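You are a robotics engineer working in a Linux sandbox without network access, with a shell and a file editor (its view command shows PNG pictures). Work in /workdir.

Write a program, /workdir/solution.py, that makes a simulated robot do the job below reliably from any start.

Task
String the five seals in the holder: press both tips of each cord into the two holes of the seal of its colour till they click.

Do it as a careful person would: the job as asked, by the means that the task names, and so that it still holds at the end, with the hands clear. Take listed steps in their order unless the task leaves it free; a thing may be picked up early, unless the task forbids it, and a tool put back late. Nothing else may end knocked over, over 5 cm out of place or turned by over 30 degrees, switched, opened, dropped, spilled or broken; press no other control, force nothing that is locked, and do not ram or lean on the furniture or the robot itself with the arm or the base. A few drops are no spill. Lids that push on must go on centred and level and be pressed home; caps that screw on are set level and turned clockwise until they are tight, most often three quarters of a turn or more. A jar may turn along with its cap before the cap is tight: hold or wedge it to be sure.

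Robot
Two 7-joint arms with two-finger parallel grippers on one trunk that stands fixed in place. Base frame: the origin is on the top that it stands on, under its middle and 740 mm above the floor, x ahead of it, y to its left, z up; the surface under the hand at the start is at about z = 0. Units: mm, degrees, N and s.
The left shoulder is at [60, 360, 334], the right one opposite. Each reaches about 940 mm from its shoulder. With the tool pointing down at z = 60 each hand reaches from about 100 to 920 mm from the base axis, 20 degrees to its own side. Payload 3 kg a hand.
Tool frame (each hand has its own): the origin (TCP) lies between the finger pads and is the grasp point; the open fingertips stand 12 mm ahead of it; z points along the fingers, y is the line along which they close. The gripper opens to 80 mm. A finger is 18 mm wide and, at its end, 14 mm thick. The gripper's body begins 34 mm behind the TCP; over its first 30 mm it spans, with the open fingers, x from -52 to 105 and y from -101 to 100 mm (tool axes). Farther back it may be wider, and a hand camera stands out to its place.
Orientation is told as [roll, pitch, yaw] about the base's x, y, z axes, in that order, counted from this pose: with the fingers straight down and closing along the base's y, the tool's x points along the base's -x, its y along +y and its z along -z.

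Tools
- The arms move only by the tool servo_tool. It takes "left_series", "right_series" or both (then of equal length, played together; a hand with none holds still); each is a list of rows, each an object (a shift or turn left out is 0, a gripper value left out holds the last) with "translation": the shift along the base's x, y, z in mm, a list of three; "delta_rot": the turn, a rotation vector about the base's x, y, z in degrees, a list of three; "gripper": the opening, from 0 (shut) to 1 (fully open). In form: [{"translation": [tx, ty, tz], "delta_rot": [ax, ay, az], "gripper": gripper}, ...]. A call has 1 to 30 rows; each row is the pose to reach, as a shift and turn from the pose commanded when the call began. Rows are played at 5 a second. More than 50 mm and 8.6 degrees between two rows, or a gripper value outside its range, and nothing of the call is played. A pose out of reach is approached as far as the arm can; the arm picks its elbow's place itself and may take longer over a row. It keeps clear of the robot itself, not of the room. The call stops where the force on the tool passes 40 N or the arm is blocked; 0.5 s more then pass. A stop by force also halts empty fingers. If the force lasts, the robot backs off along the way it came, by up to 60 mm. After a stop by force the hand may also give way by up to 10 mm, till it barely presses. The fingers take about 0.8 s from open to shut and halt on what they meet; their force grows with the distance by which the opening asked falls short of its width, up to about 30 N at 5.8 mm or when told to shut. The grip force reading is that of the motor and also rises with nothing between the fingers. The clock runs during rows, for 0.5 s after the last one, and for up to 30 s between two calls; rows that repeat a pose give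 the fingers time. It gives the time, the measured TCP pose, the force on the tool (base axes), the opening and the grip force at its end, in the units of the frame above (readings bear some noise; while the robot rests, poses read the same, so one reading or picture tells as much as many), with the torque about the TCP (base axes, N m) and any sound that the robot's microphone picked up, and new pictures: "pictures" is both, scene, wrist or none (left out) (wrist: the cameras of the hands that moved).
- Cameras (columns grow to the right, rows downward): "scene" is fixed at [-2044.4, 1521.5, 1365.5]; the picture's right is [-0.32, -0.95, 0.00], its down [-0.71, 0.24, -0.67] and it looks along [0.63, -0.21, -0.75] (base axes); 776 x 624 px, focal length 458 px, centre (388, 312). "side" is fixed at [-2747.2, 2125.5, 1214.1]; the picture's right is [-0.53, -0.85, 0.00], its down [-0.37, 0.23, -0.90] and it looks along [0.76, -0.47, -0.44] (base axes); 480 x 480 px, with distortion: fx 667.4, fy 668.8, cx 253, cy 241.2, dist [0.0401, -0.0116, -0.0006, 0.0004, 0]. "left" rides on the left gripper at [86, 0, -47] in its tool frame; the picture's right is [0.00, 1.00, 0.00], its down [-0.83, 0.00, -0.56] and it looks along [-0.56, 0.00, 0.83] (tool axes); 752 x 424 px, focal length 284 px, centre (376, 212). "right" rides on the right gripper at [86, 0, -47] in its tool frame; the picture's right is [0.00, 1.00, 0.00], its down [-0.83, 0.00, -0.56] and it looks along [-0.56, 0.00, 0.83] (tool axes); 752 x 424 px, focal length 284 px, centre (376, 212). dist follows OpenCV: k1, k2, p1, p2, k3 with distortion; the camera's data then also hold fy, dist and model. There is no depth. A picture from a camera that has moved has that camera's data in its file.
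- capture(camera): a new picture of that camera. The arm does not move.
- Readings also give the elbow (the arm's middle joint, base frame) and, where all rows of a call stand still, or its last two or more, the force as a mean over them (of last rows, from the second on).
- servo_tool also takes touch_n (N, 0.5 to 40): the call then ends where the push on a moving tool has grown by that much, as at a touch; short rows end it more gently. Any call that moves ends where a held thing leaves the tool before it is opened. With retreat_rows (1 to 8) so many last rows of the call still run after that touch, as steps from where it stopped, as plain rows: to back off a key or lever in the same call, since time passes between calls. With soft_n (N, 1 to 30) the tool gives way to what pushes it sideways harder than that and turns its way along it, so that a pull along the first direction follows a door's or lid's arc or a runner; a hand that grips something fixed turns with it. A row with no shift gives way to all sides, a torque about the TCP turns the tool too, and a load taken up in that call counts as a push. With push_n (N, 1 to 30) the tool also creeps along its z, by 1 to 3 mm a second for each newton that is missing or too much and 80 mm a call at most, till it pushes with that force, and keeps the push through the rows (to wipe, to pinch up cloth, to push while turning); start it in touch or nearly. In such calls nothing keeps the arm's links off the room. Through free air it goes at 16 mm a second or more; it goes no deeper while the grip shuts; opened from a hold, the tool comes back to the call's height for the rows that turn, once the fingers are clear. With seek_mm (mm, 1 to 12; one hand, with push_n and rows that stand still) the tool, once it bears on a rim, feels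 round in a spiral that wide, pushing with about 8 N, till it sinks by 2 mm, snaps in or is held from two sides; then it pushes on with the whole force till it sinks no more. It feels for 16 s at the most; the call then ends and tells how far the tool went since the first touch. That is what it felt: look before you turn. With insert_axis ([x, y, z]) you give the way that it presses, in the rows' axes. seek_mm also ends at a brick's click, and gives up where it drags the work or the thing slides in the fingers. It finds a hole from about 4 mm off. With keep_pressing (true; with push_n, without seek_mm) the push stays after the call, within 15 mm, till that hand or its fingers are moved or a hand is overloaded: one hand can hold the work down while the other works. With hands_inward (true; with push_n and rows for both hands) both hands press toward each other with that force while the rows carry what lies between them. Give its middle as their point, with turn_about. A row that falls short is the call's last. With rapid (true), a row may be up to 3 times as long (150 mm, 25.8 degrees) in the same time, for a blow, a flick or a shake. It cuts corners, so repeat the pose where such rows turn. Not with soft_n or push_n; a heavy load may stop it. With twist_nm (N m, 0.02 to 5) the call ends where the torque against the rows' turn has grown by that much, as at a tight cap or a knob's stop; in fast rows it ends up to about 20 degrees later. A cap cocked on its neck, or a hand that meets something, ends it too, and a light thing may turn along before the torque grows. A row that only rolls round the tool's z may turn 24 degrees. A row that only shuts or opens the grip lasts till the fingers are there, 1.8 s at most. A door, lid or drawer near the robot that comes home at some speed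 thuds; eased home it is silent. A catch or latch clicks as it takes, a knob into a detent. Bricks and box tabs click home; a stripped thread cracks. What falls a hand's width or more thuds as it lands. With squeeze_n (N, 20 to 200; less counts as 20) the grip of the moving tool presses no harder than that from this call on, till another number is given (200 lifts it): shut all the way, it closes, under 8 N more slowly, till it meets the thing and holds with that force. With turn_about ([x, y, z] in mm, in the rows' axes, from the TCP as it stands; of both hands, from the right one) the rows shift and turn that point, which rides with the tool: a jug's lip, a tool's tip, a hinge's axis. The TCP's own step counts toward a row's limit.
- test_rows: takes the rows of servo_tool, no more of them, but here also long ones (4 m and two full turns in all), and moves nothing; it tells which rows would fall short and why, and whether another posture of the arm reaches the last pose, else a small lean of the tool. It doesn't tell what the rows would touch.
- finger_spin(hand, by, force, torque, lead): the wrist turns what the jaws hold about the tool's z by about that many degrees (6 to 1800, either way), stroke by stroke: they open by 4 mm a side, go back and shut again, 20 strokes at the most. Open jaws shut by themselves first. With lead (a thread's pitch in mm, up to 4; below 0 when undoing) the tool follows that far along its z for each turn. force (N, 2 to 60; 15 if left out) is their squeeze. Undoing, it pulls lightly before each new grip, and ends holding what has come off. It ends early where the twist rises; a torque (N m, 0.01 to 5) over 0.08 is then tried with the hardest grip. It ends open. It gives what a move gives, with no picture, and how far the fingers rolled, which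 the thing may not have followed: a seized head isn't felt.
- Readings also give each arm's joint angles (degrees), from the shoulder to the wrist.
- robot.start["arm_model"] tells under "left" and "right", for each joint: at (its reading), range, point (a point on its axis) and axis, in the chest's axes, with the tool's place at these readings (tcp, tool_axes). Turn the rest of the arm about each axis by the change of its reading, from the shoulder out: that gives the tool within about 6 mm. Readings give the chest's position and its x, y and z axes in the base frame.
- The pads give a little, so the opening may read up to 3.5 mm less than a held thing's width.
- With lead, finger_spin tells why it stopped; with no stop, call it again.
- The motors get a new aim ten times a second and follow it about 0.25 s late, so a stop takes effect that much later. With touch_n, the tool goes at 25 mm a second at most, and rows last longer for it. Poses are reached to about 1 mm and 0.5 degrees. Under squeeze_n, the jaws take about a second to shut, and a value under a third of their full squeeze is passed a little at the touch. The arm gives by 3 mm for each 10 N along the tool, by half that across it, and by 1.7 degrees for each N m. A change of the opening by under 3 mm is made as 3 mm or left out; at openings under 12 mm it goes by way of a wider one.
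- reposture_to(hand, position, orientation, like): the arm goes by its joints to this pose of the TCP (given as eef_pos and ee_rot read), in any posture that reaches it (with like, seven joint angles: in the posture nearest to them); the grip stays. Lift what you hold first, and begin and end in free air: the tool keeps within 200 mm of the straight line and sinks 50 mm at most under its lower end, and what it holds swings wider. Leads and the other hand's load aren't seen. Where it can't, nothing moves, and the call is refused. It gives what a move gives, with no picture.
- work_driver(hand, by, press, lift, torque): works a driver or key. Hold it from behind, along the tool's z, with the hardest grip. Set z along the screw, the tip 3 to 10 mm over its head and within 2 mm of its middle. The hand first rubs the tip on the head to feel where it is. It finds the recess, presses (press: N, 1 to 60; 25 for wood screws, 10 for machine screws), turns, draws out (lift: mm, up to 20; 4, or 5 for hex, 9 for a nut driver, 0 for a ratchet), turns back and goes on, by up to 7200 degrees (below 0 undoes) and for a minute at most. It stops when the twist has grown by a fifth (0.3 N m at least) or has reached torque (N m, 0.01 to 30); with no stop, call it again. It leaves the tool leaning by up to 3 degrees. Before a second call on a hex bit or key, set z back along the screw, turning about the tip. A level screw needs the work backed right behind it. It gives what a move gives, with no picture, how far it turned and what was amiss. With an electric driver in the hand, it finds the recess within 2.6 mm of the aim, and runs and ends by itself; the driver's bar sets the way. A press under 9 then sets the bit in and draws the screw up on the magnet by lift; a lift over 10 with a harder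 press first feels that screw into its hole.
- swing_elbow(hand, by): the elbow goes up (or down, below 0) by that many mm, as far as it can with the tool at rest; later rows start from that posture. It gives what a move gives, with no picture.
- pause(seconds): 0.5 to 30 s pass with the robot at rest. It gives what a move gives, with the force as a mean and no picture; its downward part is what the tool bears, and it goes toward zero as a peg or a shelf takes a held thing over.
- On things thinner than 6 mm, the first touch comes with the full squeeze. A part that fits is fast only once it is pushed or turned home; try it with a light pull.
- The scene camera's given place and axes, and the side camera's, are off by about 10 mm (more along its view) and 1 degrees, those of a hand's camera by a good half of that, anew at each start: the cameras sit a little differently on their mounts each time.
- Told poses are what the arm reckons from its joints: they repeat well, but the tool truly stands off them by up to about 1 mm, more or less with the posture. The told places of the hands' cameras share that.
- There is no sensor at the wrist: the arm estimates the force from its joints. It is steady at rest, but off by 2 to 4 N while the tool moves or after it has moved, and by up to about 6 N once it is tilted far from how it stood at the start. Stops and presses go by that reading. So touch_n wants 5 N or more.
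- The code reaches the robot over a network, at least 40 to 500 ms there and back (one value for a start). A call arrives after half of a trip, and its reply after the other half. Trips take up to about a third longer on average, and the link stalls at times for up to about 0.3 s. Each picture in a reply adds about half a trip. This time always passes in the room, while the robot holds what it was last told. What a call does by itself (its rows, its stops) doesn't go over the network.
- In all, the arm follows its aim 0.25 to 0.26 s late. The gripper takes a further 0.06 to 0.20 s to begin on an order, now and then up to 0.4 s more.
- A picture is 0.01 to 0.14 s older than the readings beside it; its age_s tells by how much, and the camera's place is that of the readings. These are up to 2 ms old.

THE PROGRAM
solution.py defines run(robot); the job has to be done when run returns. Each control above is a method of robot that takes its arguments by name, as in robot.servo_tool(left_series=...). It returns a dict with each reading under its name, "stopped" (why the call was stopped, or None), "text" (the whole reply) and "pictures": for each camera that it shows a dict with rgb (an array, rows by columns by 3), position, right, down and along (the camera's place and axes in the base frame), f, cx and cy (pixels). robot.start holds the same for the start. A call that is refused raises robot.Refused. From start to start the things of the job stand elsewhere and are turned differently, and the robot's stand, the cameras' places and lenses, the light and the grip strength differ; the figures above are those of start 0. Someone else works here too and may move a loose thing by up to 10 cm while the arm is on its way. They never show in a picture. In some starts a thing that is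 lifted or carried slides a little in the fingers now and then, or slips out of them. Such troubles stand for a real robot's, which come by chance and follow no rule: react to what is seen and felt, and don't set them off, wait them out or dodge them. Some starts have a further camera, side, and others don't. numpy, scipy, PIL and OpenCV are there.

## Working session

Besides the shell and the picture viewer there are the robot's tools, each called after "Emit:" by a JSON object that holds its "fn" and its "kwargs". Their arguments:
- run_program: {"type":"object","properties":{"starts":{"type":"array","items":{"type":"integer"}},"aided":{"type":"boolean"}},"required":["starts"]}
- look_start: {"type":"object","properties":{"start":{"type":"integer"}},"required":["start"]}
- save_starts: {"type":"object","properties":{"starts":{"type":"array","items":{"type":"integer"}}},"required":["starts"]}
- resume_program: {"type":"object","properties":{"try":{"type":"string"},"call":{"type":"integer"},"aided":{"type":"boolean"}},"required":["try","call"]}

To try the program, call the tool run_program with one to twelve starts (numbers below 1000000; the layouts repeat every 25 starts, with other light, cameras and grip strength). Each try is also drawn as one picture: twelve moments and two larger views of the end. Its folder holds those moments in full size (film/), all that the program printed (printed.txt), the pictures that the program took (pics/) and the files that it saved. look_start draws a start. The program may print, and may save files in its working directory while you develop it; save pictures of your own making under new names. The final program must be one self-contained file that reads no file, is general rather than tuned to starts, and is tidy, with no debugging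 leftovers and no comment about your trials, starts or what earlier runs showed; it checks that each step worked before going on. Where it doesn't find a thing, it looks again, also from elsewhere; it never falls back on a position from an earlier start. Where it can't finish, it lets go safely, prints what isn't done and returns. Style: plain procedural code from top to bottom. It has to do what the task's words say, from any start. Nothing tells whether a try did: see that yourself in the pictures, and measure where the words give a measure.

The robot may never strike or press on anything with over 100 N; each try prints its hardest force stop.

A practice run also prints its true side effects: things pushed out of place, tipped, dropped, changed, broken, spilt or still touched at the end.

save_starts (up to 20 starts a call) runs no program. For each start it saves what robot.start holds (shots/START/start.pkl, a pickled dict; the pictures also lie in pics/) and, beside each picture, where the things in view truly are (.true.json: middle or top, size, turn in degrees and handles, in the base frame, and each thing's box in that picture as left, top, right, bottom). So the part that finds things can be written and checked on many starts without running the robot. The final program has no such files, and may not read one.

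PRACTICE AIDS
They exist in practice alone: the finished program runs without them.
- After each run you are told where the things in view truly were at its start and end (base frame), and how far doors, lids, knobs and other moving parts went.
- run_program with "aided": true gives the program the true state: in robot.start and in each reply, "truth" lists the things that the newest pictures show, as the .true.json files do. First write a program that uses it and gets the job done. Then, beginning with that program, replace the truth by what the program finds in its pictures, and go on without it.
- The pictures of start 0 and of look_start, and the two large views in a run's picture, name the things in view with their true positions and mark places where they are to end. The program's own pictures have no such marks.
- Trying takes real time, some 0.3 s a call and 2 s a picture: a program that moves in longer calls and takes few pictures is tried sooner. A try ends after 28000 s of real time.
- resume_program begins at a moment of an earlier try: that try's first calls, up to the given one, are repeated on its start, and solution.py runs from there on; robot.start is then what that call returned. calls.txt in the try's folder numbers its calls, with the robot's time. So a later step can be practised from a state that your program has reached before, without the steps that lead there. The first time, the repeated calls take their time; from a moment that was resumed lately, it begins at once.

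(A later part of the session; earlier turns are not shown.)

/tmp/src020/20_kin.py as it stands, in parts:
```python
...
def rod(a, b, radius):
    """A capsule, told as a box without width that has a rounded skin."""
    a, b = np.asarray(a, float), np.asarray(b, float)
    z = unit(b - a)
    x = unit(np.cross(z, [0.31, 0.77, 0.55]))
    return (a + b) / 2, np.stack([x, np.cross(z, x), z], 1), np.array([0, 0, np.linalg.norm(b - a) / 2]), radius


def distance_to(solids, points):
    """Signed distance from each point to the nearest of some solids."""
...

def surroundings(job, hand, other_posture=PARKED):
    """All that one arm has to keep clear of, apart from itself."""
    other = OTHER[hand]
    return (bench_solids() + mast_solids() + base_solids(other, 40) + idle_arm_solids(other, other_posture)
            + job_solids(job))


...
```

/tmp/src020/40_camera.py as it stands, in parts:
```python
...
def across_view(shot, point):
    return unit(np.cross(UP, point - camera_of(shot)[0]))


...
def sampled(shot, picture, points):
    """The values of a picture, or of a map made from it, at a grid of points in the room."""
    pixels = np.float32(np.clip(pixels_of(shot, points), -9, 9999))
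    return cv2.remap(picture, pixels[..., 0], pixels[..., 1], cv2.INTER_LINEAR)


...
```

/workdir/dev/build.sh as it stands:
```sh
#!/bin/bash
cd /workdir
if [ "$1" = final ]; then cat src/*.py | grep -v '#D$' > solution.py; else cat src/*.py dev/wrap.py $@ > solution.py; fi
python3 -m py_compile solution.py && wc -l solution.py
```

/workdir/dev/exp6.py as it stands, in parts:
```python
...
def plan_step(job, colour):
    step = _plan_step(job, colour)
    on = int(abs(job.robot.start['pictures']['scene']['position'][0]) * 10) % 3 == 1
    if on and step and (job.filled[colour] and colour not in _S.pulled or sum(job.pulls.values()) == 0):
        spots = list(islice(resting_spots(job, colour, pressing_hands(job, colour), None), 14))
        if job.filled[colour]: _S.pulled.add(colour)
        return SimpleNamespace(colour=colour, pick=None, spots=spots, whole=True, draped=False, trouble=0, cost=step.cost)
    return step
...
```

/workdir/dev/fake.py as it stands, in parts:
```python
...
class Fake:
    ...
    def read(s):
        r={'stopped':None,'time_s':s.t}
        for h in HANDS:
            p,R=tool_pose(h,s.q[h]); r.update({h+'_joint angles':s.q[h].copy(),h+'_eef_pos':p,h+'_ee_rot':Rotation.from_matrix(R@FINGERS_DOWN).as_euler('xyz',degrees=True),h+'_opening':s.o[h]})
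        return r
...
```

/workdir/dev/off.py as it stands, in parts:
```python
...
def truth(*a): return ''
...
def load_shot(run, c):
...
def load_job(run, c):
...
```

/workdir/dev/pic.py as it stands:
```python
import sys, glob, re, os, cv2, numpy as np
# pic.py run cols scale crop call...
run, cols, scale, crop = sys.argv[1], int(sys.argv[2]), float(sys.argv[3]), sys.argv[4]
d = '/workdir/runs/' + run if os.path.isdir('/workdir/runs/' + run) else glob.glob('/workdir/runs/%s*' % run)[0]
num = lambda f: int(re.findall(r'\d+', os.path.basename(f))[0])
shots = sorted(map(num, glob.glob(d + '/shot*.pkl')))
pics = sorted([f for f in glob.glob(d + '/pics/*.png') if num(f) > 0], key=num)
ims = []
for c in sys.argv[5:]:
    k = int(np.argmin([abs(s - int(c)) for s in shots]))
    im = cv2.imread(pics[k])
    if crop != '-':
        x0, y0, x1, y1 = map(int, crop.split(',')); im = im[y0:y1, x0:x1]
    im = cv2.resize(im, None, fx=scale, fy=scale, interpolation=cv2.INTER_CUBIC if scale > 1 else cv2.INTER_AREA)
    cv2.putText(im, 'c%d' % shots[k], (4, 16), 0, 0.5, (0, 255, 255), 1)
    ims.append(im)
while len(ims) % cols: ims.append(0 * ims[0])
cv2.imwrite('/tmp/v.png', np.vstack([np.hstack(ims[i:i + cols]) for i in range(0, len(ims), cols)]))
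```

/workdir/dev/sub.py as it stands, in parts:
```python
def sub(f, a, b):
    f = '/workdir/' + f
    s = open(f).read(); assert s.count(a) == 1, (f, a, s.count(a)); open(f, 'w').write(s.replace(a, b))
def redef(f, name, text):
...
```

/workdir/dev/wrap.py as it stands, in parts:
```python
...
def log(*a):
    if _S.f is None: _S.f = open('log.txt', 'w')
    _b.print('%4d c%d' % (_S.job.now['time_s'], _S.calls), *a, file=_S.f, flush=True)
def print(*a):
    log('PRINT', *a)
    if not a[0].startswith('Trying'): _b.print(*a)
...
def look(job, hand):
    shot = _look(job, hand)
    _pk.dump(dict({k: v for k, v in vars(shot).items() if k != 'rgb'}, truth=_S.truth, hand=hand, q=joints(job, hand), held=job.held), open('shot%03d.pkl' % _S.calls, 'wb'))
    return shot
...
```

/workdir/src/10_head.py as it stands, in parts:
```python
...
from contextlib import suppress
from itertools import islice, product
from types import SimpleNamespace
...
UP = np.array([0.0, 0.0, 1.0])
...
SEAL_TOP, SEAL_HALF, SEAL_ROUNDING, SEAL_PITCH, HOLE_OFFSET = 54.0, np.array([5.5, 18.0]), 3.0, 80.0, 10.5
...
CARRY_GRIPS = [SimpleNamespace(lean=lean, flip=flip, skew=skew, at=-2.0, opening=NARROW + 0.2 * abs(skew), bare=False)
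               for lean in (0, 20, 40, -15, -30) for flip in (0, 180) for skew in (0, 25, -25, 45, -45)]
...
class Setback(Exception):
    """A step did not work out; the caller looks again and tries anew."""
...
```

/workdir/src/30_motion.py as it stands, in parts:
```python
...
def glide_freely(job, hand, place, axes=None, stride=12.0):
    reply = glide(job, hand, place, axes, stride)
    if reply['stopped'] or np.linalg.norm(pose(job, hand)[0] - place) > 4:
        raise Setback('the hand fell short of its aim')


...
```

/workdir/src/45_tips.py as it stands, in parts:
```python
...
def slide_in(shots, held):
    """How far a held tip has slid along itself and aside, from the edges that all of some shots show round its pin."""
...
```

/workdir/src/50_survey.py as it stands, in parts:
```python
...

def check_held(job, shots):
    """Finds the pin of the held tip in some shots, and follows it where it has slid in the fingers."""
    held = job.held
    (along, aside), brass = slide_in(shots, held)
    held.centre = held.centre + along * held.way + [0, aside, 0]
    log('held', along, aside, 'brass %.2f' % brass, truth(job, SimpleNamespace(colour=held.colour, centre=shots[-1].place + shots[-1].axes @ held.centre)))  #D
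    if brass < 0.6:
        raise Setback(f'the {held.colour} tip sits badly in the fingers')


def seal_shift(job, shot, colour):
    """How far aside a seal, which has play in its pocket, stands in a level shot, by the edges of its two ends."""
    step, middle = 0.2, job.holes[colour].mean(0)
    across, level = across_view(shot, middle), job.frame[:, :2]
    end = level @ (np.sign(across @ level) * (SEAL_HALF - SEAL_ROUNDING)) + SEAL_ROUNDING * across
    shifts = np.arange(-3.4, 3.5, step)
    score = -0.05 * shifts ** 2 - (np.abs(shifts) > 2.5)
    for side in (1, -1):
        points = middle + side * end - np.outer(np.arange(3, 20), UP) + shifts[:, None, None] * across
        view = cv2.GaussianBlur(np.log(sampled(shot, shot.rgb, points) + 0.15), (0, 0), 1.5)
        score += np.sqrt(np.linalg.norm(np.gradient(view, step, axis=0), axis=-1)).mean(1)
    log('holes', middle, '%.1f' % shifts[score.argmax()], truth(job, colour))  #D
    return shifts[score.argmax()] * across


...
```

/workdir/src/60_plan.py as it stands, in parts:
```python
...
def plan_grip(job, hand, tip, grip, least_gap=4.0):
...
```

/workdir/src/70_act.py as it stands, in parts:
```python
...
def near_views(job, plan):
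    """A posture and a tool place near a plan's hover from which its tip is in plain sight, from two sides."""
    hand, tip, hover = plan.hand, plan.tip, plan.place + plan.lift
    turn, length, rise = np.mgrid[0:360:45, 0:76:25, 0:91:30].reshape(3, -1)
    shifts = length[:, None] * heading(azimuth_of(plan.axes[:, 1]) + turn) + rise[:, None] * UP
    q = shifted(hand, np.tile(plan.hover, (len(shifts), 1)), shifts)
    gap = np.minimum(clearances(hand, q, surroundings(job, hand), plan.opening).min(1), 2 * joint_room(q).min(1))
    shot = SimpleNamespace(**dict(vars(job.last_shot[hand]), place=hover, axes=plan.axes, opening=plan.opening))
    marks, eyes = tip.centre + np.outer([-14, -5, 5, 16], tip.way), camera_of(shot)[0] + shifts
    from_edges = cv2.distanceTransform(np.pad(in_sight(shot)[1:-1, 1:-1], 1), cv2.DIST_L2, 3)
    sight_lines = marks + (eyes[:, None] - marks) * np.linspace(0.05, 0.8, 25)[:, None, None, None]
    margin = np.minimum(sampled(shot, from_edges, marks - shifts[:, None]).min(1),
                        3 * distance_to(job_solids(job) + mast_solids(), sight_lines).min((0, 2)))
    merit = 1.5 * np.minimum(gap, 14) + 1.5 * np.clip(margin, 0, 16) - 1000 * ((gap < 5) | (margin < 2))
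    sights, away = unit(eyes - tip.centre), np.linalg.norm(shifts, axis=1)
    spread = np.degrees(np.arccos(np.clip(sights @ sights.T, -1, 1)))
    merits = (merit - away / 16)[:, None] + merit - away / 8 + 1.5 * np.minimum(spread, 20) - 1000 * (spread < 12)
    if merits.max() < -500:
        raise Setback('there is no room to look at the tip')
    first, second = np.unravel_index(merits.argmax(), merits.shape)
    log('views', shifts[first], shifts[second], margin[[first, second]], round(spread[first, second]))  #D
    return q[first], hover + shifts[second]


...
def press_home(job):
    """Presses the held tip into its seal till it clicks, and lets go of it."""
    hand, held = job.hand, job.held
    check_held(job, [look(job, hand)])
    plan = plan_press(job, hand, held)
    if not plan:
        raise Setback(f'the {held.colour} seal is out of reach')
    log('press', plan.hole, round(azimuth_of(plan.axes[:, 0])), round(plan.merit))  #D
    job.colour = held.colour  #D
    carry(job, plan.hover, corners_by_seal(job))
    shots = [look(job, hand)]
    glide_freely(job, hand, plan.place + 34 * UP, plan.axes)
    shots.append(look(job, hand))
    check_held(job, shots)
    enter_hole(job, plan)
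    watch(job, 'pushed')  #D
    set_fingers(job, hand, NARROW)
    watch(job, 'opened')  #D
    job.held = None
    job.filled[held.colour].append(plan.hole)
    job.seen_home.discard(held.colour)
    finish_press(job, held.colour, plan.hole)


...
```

View /tmp/v.png

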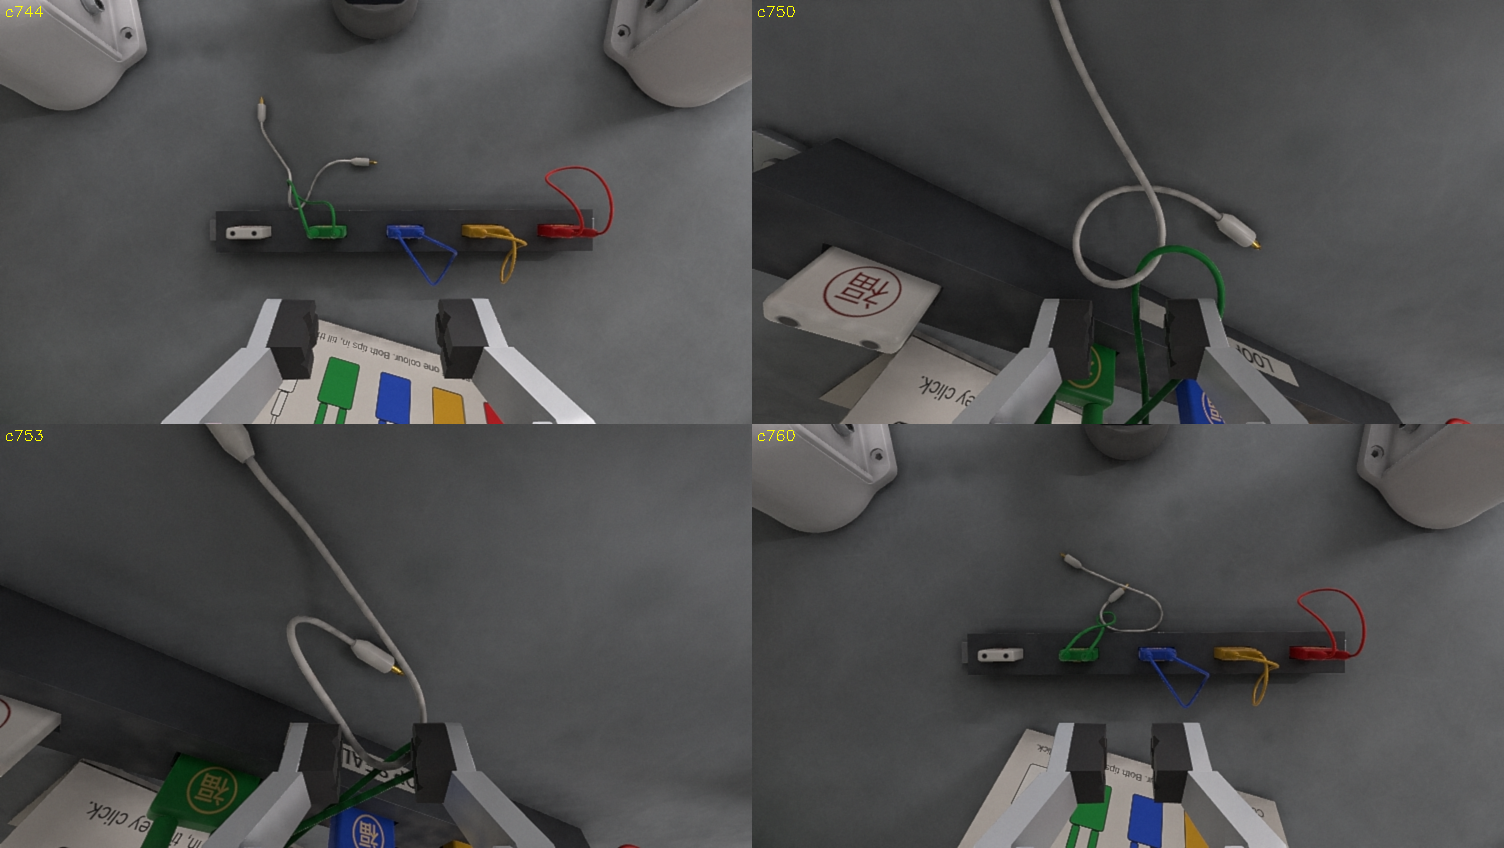

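```bash
cd /workdir && cat > /tmp/p3.py <<'E'
import glob,re,sys
import numpy as np
rows=[]
for run in sys.argv[1:]:
  for f in sorted(glob.glob('/workdir/runs/%s*/log.txt'%run)):
    L=open(f).read().split('\n')
    for i,l in enumerate(L):
        m=re.match(r' *\d+ c(\d+) holes \[(.*?)\] (\S+) \[\[(.*?)\]\]',l)
        if m:
            mid=np.array(m[2].split(),float); t=np.array(m[4].split(','),float)
            ok=any('pushed' in x for x in L[i+1:i+6] ) and not any('holes' in x for x in L[i+1:i+4])
            rows.append((f.split('/')[-2][-8:],m[1],float(m[3]),(t-mid)[:2].round(1),ok, L[i+1].split()[3]))
s=np.array([r[2] for r in rows]); print(len(s),np.percentile(abs(s),[50,80,90,97]))
for r in rows:
    if abs(r[2])>0.9 or np.abs(r[3]).max()>1.2 or not r[4]: print(*r)
E
python3 /tmp/p3.py 022; cat src/60_plan.py
```

```text
121 [0.2 0.4 0.6 1. ]
start126 707 -2.0 [0.1 0.1] False 0
start131 341 -1.0 [0.9 0.3] True 0
start131 524 -1.0 [-0.3  0.2] True 0
start131 715 -1.0 [-0.7 -0.1] True 0
start131 875 -1.0 [1.5 0.1] True 0
start137 239 0.0 [ 0.1 -1.3] True 0
start141 893 1.0 [-0.4  0.5] True 0
# ---------------------------------------------------------------- planning a step

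def finger_points(place, axes, opening):
    outline = [(0, 12), (7, 12), (14, 12), (0, 4), (7, 4), (15, 4), (0, -5), (8, -5), (16, -5), (10, -14), (26, -16)]
    points = [(x, side * (opening / 2 + y), z) for x in (-9, -4.5, 0, 4.5, 9) for side in (1, -1) for y, z in outline]
    return place + np.array(points) @ axes.T


def fingers_fit(job, place, axes, opening):
    return distance_to(job_solids(job) + mast_solids(), finger_points(place, axes, opening)).min() > 1.5


def ink_under(job, middle, azimuth, along, across, weights):
    """The area of cord in a rectangle of the bench, with a weight for each colour."""
    points = middle + along[:, None, None] * heading(azimuth) + across[None, :, None] * heading(azimuth + 90)
    cells = np.float32(points - job.grid[0, 0])
    return sum(weight * cv2.remap(job.ink[colour], cells[..., 1], cells[..., 0], cv2.INTER_LINEAR).sum()
               for colour, weight in weights.items())


def grip_pose(tip, grip):
    """The tool pose that puts the fingers' lowest edge under the point of a tip, or of a bare cord, that a grip is at."""
    axes = leaning(azimuth_of(tip.way) + grip.flip + grip.skew, grip.lean)
    edge = tip.centre + grip.at * tip.way - (BARREL_RADIUS + 1.5) * UP
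    if edge[2] < (0.4 if grip is PRESS_GRIP else 10):
        edge[2] = 0.4
    elif grip.bare:
        edge[2] = max(edge[2] - 3, (edge[2] > 23) * (2 * HOLDER_HALF[2] + 1.6))
    elif edge[2] > 20:
        edge[2] = max(edge[2], lowest_of(tip.centre, tip.way) + 2)
    return edge - axes @ [-9 * np.sign(grip.lean), 0, 12], axes


def in_hand(tip, place, axes):
    """A tip's place and direction in the tool's axes, once the fingers have shut on it."""
    return SimpleNamespace(colour=tip.colour, centre=(tip.centre - place) @ axes * [1, 0, 1], way=unit(tip.way @ axes * [1, 0, 1]))


def grip_clutter(job, tip, grip):
    """How much the cords and tips that lie near a tip are in the way of a grip."""
    place, axes = grip_pose(tip, grip)
    if grip.bare:
        swept = box(place - 8 * axes[:, 2], [13, grip.opening / 2 + 10, 22], axes)
        return tip.cost + (distance_to([swept], tip.crowd) < 0).sum() / 6
    beside = np.arange(7 + abs(grip.skew) / 5, grip.opening / 2 + 15)
    along = np.arange(-5.0, 6) if grip.lean > 30 else np.arange(-9.0, 10)
    middle, azimuth = tip.centre + grip.at * tip.way, azimuth_of(tip.way) + grip.skew
    cords = (ink_under(job, middle, azimuth, along, np.append(beside, -beside), dict.fromkeys(COLOURS, 1))
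             + ink_under(job, middle, azimuth, along[along < 5], np.arange(1 - beside[0], beside[0]),
                         {colour: 0.6 for colour in COLOURS if colour != tip.colour}))
    others = [rod(other.centre - 10 * other.way, other.centre + 11 * other.way, BARREL_RADIUS)
              for tips in job.tips.values() for other in tips
              if other.colour != tip.colour or np.linalg.norm(other.centre - tip.centre) > 7]
    return cords / len(along) + 12 * (distance_to(others, finger_points(place, axes, grip.opening)).min() < 1)


def plan_grip(job, hand, tip, grip, least_gap=4.0):
    place, axes = grip_pose(tip, grip)
    plan = fingers_fit(job, place, axes, grip.opening) and reach(job, hand, place, axes, grip.opening, PICK_LIFT, least_gap)
    if not plan:
        return None
    plan.tip, plan.grip = tip, grip
    return plan


def press_options(job, hand, held, hole):
    """The ways to press a held tip into a hole, from behind the holder or from before it.

    The camera is on the side of the hole that is filled last, so that the fingers stay clear of the first tip."""
    holes = job.holes[held.colour]
    camera_side = 1 if bool(job.filled[held.colour]) == (hole == 1) else -1
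    beside = holes.mean(0) + camera_side * SEAL_PITCH * job.along
    crowded = any(job.filled[colour] and np.linalg.norm(pair.mean(0) - beside) < 30 for colour, pair in job.holes.items())
    lean = -np.degrees(np.arctan2(held.way[0], held.way[2]))
    for behind in (1, -1):
        for swing in (40, 48, 56, 33, 63):
            axes = leaning(azimuth_of(behind * job.back) + behind * camera_side * swing, lean)
            place = holes[hole] - axes @ (held.centre + TIP_END * held.way) - PIN_DEPTH * UP
            plan = reach(job, hand, place, axes, NARROW, PRESS_LIFT)
            if plan:
                plan.merit += 2 * behind - abs(swing - 44) / 4 - crowded * swing / 5 - abs(plan.hover[4] - 50) / 30
                plan.hole = hole
                yield plan


def leaves_room(job, held, hole):
    """Whether the other hole of a seal can still be reached once this one is filled."""
    job.filled[held.colour].append(hole)
    reachable = any(next(press_options(job, hand, held, 1 - hole), None) for hand in HANDS)
    job.filled[held.colour].pop()
    return reachable


def plan_press(job, hand, held):
    filled = job.filled[held.colour]
    holes = [1 - filled[0]] if filled else [hole for hole in (0, 1) if leaves_room(job, held, hole)]
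    return max((plan for hole in holes for plan in press_options(job, hand, held, hole)), key=lambda plan: plan.merit, default=None)


def pressing_hands(job, colour):
    """The hands that can press the next tip of a colour home, the better one first."""
    tip = SimpleNamespace(colour=colour, centre=BARREL_RADIUS * UP, way=heading(0))
    held = in_hand(tip, *grip_pose(tip, PRESS_GRIP))
    plans = [plan for plan in (plan_press(job, hand, held) for hand in HANDS) if plan]
    return [plan.hand for plan in sorted(plans, key=lambda plan: -plan.merit - 8 * (plan.hand == job.hand))]


def misses_at(job, tip, grip):
    """How often a tip could not be taken where it lies; tries with a like grip count double."""
    return sum(1 + (tried.flip == grip.flip and abs(tried.lean - grip.lean) + abs(tried.skew - grip.skew) < 30)
               for place, tried in job.missed if np.linalg.norm(tip.centre - place) < 9)


def plan_stringing(job, tip, hands, most_clutter):
    """A grip from which a tip can go straight into its seal, or None."""
    if abs(tip.way[2]) > 0.4 or grip_clutter(job, tip, PRESS_GRIP) + misses_at(job, tip, PRESS_GRIP) > most_clutter:
        return None
    return next((plan for plan in (plan_grip(job, hand, tip, PRESS_GRIP) for hand in hands) if plan), None)


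def span_to_seal(job, tip):
    return np.linalg.norm((tip.centre + TIP_TAIL * tip.way - job.holes[tip.colour].mean(0))[:2])


def resting_spots(job, colour, hands, mate):
    """Free places before a seal where a tip of its colour can lie to be taken for pressing, the best first."""
    weights = {other: 0.4 if other == colour else 1 for other in COLOURS}
    seal = job.holes[colour].mean(0) * [1, 1, 0]
    spots = []
    for ahead, aside, turn in np.mgrid[-165:-124:13, -110:111:10, -50:51:25].reshape(3, -1).T:
        azimuth = azimuth_of(-job.back) + turn
        spot = SimpleNamespace(colour=colour, centre=seal + job.frame @ [ahead, aside, BARREL_RADIUS], way=heading(azimuth))
        apart = np.linalg.norm(spot.centre - mate.centre) if mate else 60
        if span_to_seal(job, spot) < SLACK_SPAN - 10 and 40 < apart < 130:
            cords = ink_under(job, spot.centre, azimuth, np.arange(-20.0, 17), np.arange(-25.0, 26), weights)
            tried = sum(np.linalg.norm(spot.centre - earlier) < 25 for earlier in job.laid[colour])
            cramped = max(200 - min(np.linalg.norm((spot.centre - shoulder(hand))[:2]) for hand in HANDS), 0)
            spot.cost = (cords / 12 + abs(ahead + 145) / 25 + abs(aside) / 80 + abs(turn) / 40 + max(apart - 60, 0) / 30
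                         + 2 * tried + cramped / 15)
            spots.append(spot)
    for spot in sorted(spots, key=lambda spot: spot.cost):
        turned_spots = [SimpleNamespace(colour=colour, centre=spot.centre, way=rot([0, 0, a]) @ spot.way) for a in (-10, 10)]
        if any(all(plan_grip(job, hand, tip, PRESS_GRIP, 6) for tip in turned_spots) for hand in hands):
            yield spot


def plan_laying(job, hand, held, grip, spot):
    """How to lay a held tip on a spot, coming in pin first so that the cord trails behind it."""
    axes = leaning(azimuth_of(spot.way) + grip.flip, grip.lean)
    place = spot.centre - axes @ held.centre
    lowest = min(finger_points(place, axes, NARROW)[:, 2].min() - 0.6, lowest_of(spot.centre, axes @ held.way))
    for behind in (35, 0):
        plan = reach(job, hand, place - lowest * UP, axes, NARROW, PICK_LIFT - behind * spot.way)
        if plan:
            plan.spot = spot
            return plan
    return None


def plan_moving(job, tips, grips, spots, hands):
    """The best of some grips to carry one of some tips to one of some spots, or None."""
    options = [(grip_clutter(job, tip, grip) + abs(grip.skew) / 8 + abs(grip.lean) / 30 + 3 * (hand != job.hand)
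                + 4 * misses_at(job, tip, grip) + job.dice.uniform(0, 1 + 2 * job.setbacks[tip.colour]), hand, tip, grip)
               for tip in tips for grip in grips for hand in hands]
    best = None
    for cost, hand, tip, grip in sorted(options, key=lambda option: option[0]):
        if best and cost > best.cost:
            break
        plan = plan_grip(job, hand, tip, grip)
        if plan:
            held = in_hand(tip, plan.place, plan.axes)
            laying = next((way for way in (plan_laying(job, hand, held, grip, spot) for spot in spots) if way), None)
            if laying:
                plan.cost = (cost + laying.spot.cost - spots[0].cost + max(35 - plan.merit, 0) / 5
                             + np.abs(laying.hover - plan.hover).max() / 100)
                if not best or plan.cost < best.cost:
                    best = plan
    return best


def lies_over_holder(job, colour):
    """Whether a cord reaches over the holder, other than to its own seal."""
    behind = any((tip.centre - job.holder) @ job.back > -HOLDER_HALF[0] for tip in job.tips[colour])
    over = ink_under(job, job.holder, azimuth_of(job.back), np.arange(-18.0, 40), np.arange(-195.0, 195), {colour: 1})
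    return behind or (not job.filled[colour] and over > 80)


def nearer_seal(job, spot):
    """A spot for a stretch of a cord whose one end is fast: less of the cord lies between there and the seal."""
    toward = unit((job.holes[spot.colour].mean(0) - spot.centre) * [1, 1, 0])
    return SimpleNamespace(colour=spot.colour, centre=spot.centre + 45 * toward, way=-toward, cost=spot.cost)


def plan_step(job, colour):
    """What to do next with a cord: press a tip home, lay one where that can be done, or else draw the cord there."""
    hands = pressing_hands(job, colour)
    tips = sorted(job.tips[colour], key=lambda tip: -span_to_seal(job, tip))
    moves = len(job.laid[colour])
    missing = 2 - len(tips) - len(job.filled[colour])
    direct = [plan for plan in (plan_stringing(job, tip, hands, 1 + 0.7 * max(moves - 2, 0)) for tip in tips) if plan]
    ready = [plan.tip for plan in direct if span_to_seal(job, plan.tip) < SLACK_SPAN]
    for plan in direct:
        if any(tip is not plan.tip for tip in ready) or job.filled[colour] or moves + job.pulls[colour] >= 5:
            return SimpleNamespace(colour=colour, pick=plan, spots=None, trouble=0, cost=15 * missing)
    ways = [(0, mate, [tip for tip in tips if tip is not mate]) for mate in ready[:len(tips) - 1]]
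    ways += [(6 * len(ways), None, tips), (16 + 4 * job.pulls[colour], None, None)]
    draped, best = lies_over_holder(job, colour), None
    for penalty, mate, handles in ways:
        if best and best.trouble < penalty + 2:
            break
        spots = list(islice(resting_spots(job, colour, hands, mate), 14))
        plan = plan_moving(job, handles or [], CARRY_GRIPS, spots, HANDS)
        trouble = penalty + (plan.cost if plan else 0)
        if (plan or (spots and handles is None)) and (not best or trouble < best.trouble):
            whole = not mate and bool(not plan or ready or missing or np.linalg.norm(spots[0].centre - plan.tip.centre) > 120)
            best = SimpleNamespace(colour=colour, pick=plan, spots=spots, whole=whole, draped=draped, trouble=trouble,
                                   cost=trouble + spots[0].cost + spots[-1].cost + 15 * missing - 50 * draped)
    return best
```

```bash
cd /workdir && cat dev/off.py | head -40; cat > /tmp/p4.py <<'E'
exec(open('/workdir/dev/off.py').read())
import glob,re,sys
def curve(job, shot, colour, middle):
    step=0.2
    across, level = across_view(shot, middle), job.frame[:, :2]
    end = level @ (np.sign(across @ level) * (SEAL_HALF - SEAL_ROUNDING)) + SEAL_ROUNDING * across
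    shifts = np.arange(-3.4, 3.5, step); out=[]
    for side in (1, -1):
        points = middle + side * end - np.outer(np.arange(3, 20), UP) + shifts[:, None, None] * across
        view = cv2.GaussianBlur(np.log(sampled(shot, shot.rgb, points) + 0.15), (0, 0), 1.5)
        out.append(np.sqrt(np.linalg.norm(np.gradient(view, step, axis=0), axis=-1)).mean(1))
    return shifts,np.array(out),across
res=[]
for run in sys.argv[1:]:
  for f in sorted(glob.glob('/workdir/runs/%s*/log.txt'%run)):
    name=f.split('/')[-2]
    for l in open(f):
        m=re.match(r' *\d+ c(\d+) holes \[(.*?)\] (\S+) \[\[(.*?)\]\]',l)
        if m:
            mid=np.array(m[2].split(),float); t=np.array(m[4].split(','),float)
            shot=load_shot(name,int(m[1])); job=SimpleNamespace(frame=np.eye(3))
            s,c,ac=curve(job,shot,None,mid)
            est=[s[(c.sum(0)-w*s**2-(abs(s)>2.5)).argmax()] for w in (0.05,0.1,0.2)]
            est.append(s[(2*c.min(0)-0.05*s**2-(abs(s)>2.5)).argmax()])
            res.append((name[2:],m[1],np.round(est,1),round((t-mid)@ac,1),round(t[2])))
for r in res:
    if np.abs(r[2]).max()>1.1 or abs(r[3])>1.2: print(*r)
print(len(res))
E
python3 /tmp/p4.py 019 020 021 022; python3 dev/pic.py 022_start126 2 2 230,100,530,324 707 716
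```

```text
import sys, glob, pickle, re, os
sys.path.insert(0, '/workdir')
import numpy as np
src = ''.join(open(f).read() for f in sorted(glob.glob('/workdir/src/*.py')))
exec(compile(src, '/workdir/solution.py', 'exec'))
np.set_printoptions(precision=1, suppress=True, linewidth=200, legacy='1.25')
def log(*a): print(*a)
def truth(*a): return ''
def watch(*a): pass
num = lambda f: int(re.findall(r'\d+', os.path.basename(f))[0])
def rundir(run): return '/workdir/runs/' + run if os.path.isdir('/workdir/runs/' + run) else glob.glob('/workdir/runs/%s*' % run)[0]
def load_shot(run, c):
    d = rundir(run)
    shots = sorted(map(num, glob.glob(d + '/shot*.pkl')))
    pics = sorted([f for f in glob.glob(d + '/pics/*.png') if num(f) > 0], key=num)
    k = int(np.argmin([abs(s - c) for s in shots]))
    s = pickle.load(open(d + '/shot%03d.pkl' % shots[k], 'rb'))
    rgb = cv2.imread(pics[k])[..., ::-1]
    shot = new_shot(dict(rgb=rgb, f=s['f'], cx=s['middle'][0] + .5, cy=s['middle'][1] + .5), s['place'], s['axes'], s['opening'], s['mount'])
    shot.truth, shot.hand, shot.raw, shot.q = s['truth'], s['hand'], rgb, s.get('q')
    return shot
def load_job(run, c):
    d = rundir(run)
    n = max(k for k in map(num, glob.glob(d + '/job*.pkl')) if k <= c)
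    job = SimpleNamespace(**pickle.load(open(d + '/job%03d.pkl' % n, 'rb')))
    job.grid = level_grid(MAP_MIDDLE, MAP_HALF, BARREL_RADIUS, 1)
    m = min(k for k in map(num, glob.glob(d + '/shot*.pkl')) if k > n)
    shot = load_shot(run, m)
    job.pulls = dict.fromkeys(COLOURS, 0); job.barred = {h: [] for h in HANDS}; job.last_shot = dict.fromkeys(HANDS, shot); job.missed = [m for m in job.missed if len(m) == 2]
    found, job.ink = tips_in(job, shot, COLOURS, job.grid)
    job.tips = {c: [t for t in found[c] if t.score > 1.15][:2 - len(job.filled[c])] for c in COLOURS}
    return job
def worst(way, q):
    m = shortfalls(way, q, 0)
    B = arm_balls(15); nb = len(B)
    for qq, r in zip(q, m):
        k = r.argmax()
        print(qq.round(), tool_pose(way.hand, qq)[0].round(), round(r[k], 1), B[k] if k < nb else 'joint %d' % (k - nb + 1) if k < nb + 7 else 'fence %d' % (k - nb - 7))
9_start200 819 [ 1.8  1.8 -0.2  1.8] 1.2 31
9_start200 898 [1.2 1.2 1.2 1.2] 1.1 31
9_start204 478 [1.2 1.2 1.  1.2] 1.4 31
9_start204 552 [0.8 0.8 0.8 1. ] 1.5 31
9_start207 504 [ 1.8  1.6 -0.2  2.2] 1.7 31
9_start207 604 [2.4 1.6 1.6 2.2] 1.8 31
9_start207 856 [ 2.   2.  -0.4  2.2] 2.7 31
9_start207 962 [2.4 2.2 0.  2.2] 2.8 31
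9_start207 1035 [2.2 2.2 0.  2. ] 2.8 31
9_start214 228 [-2.4  1.2  1.   1.8] -3.2 31
9_start214 333 [-2.4 -2.4  1.  -2.4] -3.2 31
0_start18 511 [0.2 0.2 0.2 0.2] 1.3 31
0_start19 1022 [0.2 0.2 0.2 0. ] 1.4 31
0_start2 400 [1.2 1.2 1.  1.2] 1.4 31
0_start8 644 [-0.8 -0.8 -0.8 -0.8] -1.4 31
0_start8 941 [0. 0. 0. 0.] -1.8 31
1_start18 172 [-1.8 -1.6 -1.6  0.4] 3.8 31
1_start18 181 [0.6 0.6 0.6 0.4] 7.0 31
1_start4 467 [1.2 1.2 1.2 1.2] 0.8 31
2_start126 707 [-2.   0.2  0.2 -2. ] -0.1 31
2_start126 716 [ 0.4  0.4  0.4 -2. ] -0.6 35
2_start131 875 [-0.8 -0.8 -0.8 -1.2] -0.8 31
2_start141 893 [1.  1.  1.  1.2] -0.1 31
416
```

```bash
cd /workdir && cp -r src /tmp/src022 && cat > /tmp/e.py <<'E'
exec(open('/workdir/dev/sub.py').read())
sub('src/50_survey.py', "score = -0.05 * shifts ** 2", "score = -0.07 * shifts ** 2")
redef('src/50_survey.py', 'check_held', '''def check_held(job, *choices):
    """Finds the pin of the held tip in one of some sets of shots, and follows it where it has slid in the fingers."""
    held = job.held
    (along, aside), brass = max((slide_in(shots, held) for shots in choices), key=lambda found: found[1])
    held.centre = held.centre + along * held.way + [0, aside, 0]
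    log('held', along, aside, 'brass %.2f' % brass, truth(job, SimpleNamespace(colour=held.colour, centre=choices[-1][-1].place + choices[-1][-1].axes @ held.centre)))  #D
    if brass < 0.6:
        raise Setback(f'the {held.colour} tip sits badly in the fingers')
''')
sub('src/70_act.py', '''    shots = [look(job, hand)]
    glide_freely(job, hand, plan.place + 34 * UP, plan.axes)
    shots.append(look(job, hand))
    check_held(job, shots)
''', '''    shots = [look(job, hand)]
    for rise in (34, 48):
        glide_freely(job, hand, plan.place + rise * UP, plan.axes)
        shots.append(look(job, hand))
        if slide_in(shots, held)[1] > 0.8:
            break
    check_held(job, *combinations(shots, 2))
''')
sub('src/10_head.py', 'import islice, product', 'import combinations, islice, product')
sub('src/70_act.py', '''    merit = 1.5 * np.minimum(gap, 14) + 1.5 * np.clip(margin, 0, 16) - 1000 * ((gap < 5) | (margin < 2))
''', '''    from_loops = distance_to(loop_solids(job), hover + 12 * plan.axes[:, 2] + shifts)
    merit = (1.5 * np.minimum(gap, 14) + 1.5 * np.clip(margin, 0, 16) + 0.6 * np.minimum(from_loops, 0)
             - 1000 * ((gap < 5) | (margin < 2)))
''')
sub('src/70_act.py', '''from which its tip is in plain sight, from two sides."""''', '''from which its tip is in plain sight, from two sides.

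    The fingers keep out of the loops of the strung seals, which they could hook on the way."""''')
sub('src/20_kin.py', '''def surroundings(job''', '''def loop_solids(job):
    """The room in which the loops of the strung seals may hang."""
    middles = [holes.mean(0) for colour, holes in job.holes.items() if len(job.filled[colour]) == 2]
    return [rod(middle - 20 * UP - 35 * job.back, middle - 20 * UP + 35 * job.back, 85) for middle in middles]


def surroundings(job''')
E
python3 /tmp/e.py; cat > /tmp/p5.py <<'E'
exec(open('/workdir/dev/off.py').read())
job=load_job('022_start140',744)
step=plan_step(job,'white'); print(step.pick.tip.centre, vars(step.pick.grip))
near_views(job,step.pick)
for g in CARRY_GRIPS:
    p=plan_grip(job,'right',step.pick.tip,g)
    if p and g.lean in (0,20):
        print(g.lean,g.flip,g.skew,end=' ')
        try: near_views(job,p)
        except Setback as e: print(e)
E
python3 /tmp/p5.py
```

```text
[192.9 -13.2   4. ] {'lean': 0, 'flip': 180, 'skew': -45, 'at': -2.0, 'opening': 24.0, 'bare': False}
views [-43.   61.4  30. ] [-24.6   4.3  30. ] [77.6 56.6] 21
0 180 -45 views [-43.   61.4  30. ] [-24.6   4.3  30. ] [77.6 56.6] 21
20 0 -45 views [-43.   61.4  30. ] [-24.6   4.3  30. ] [57.3 50.9] 19
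```

View /workdir/runs/022_start140/film.png

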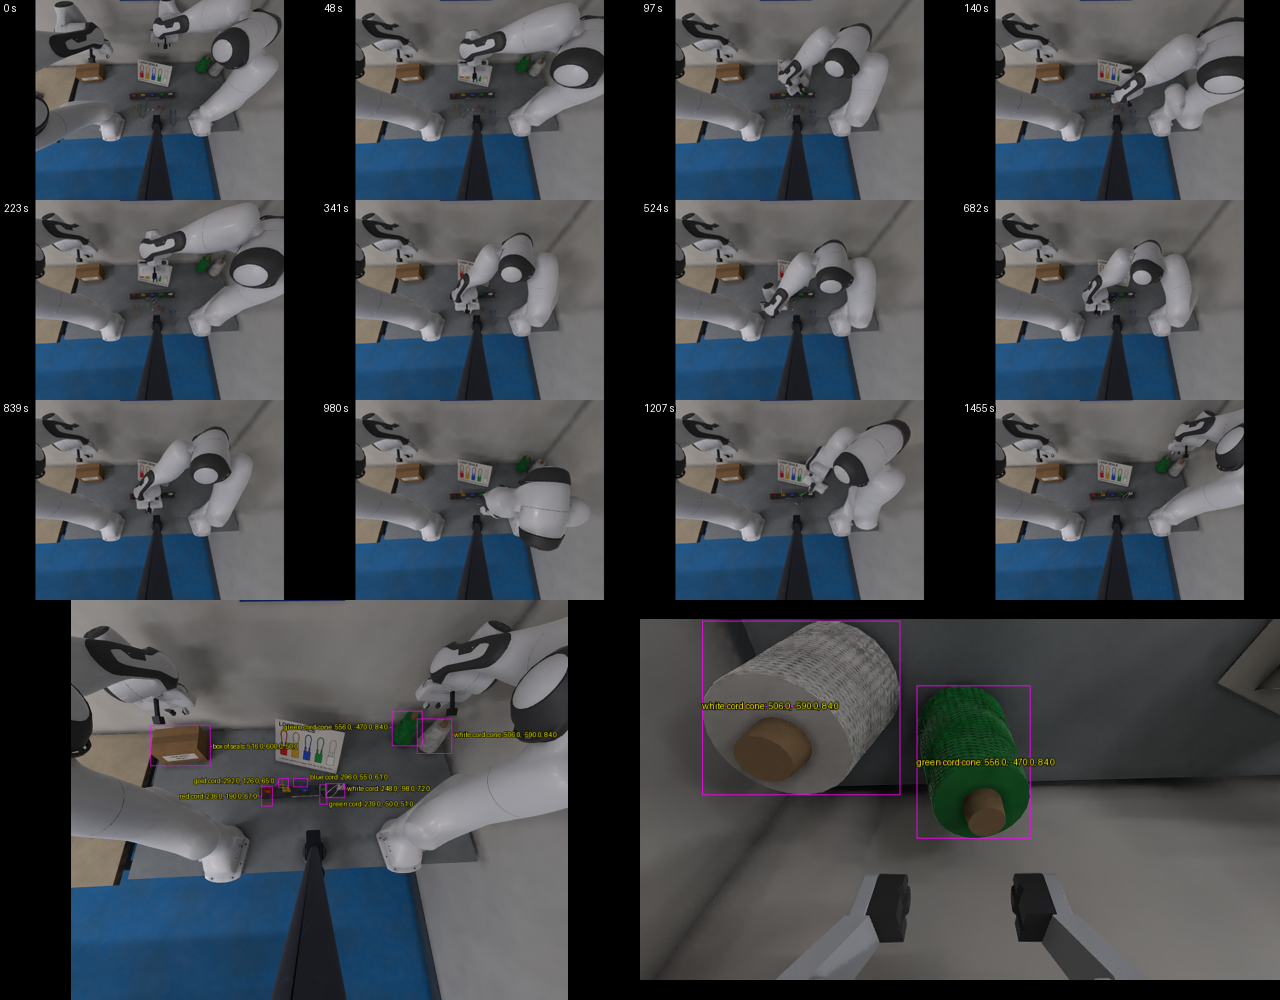

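```bash
cd /workdir && dev/build.sh
```

```text
1908 solution.py
```

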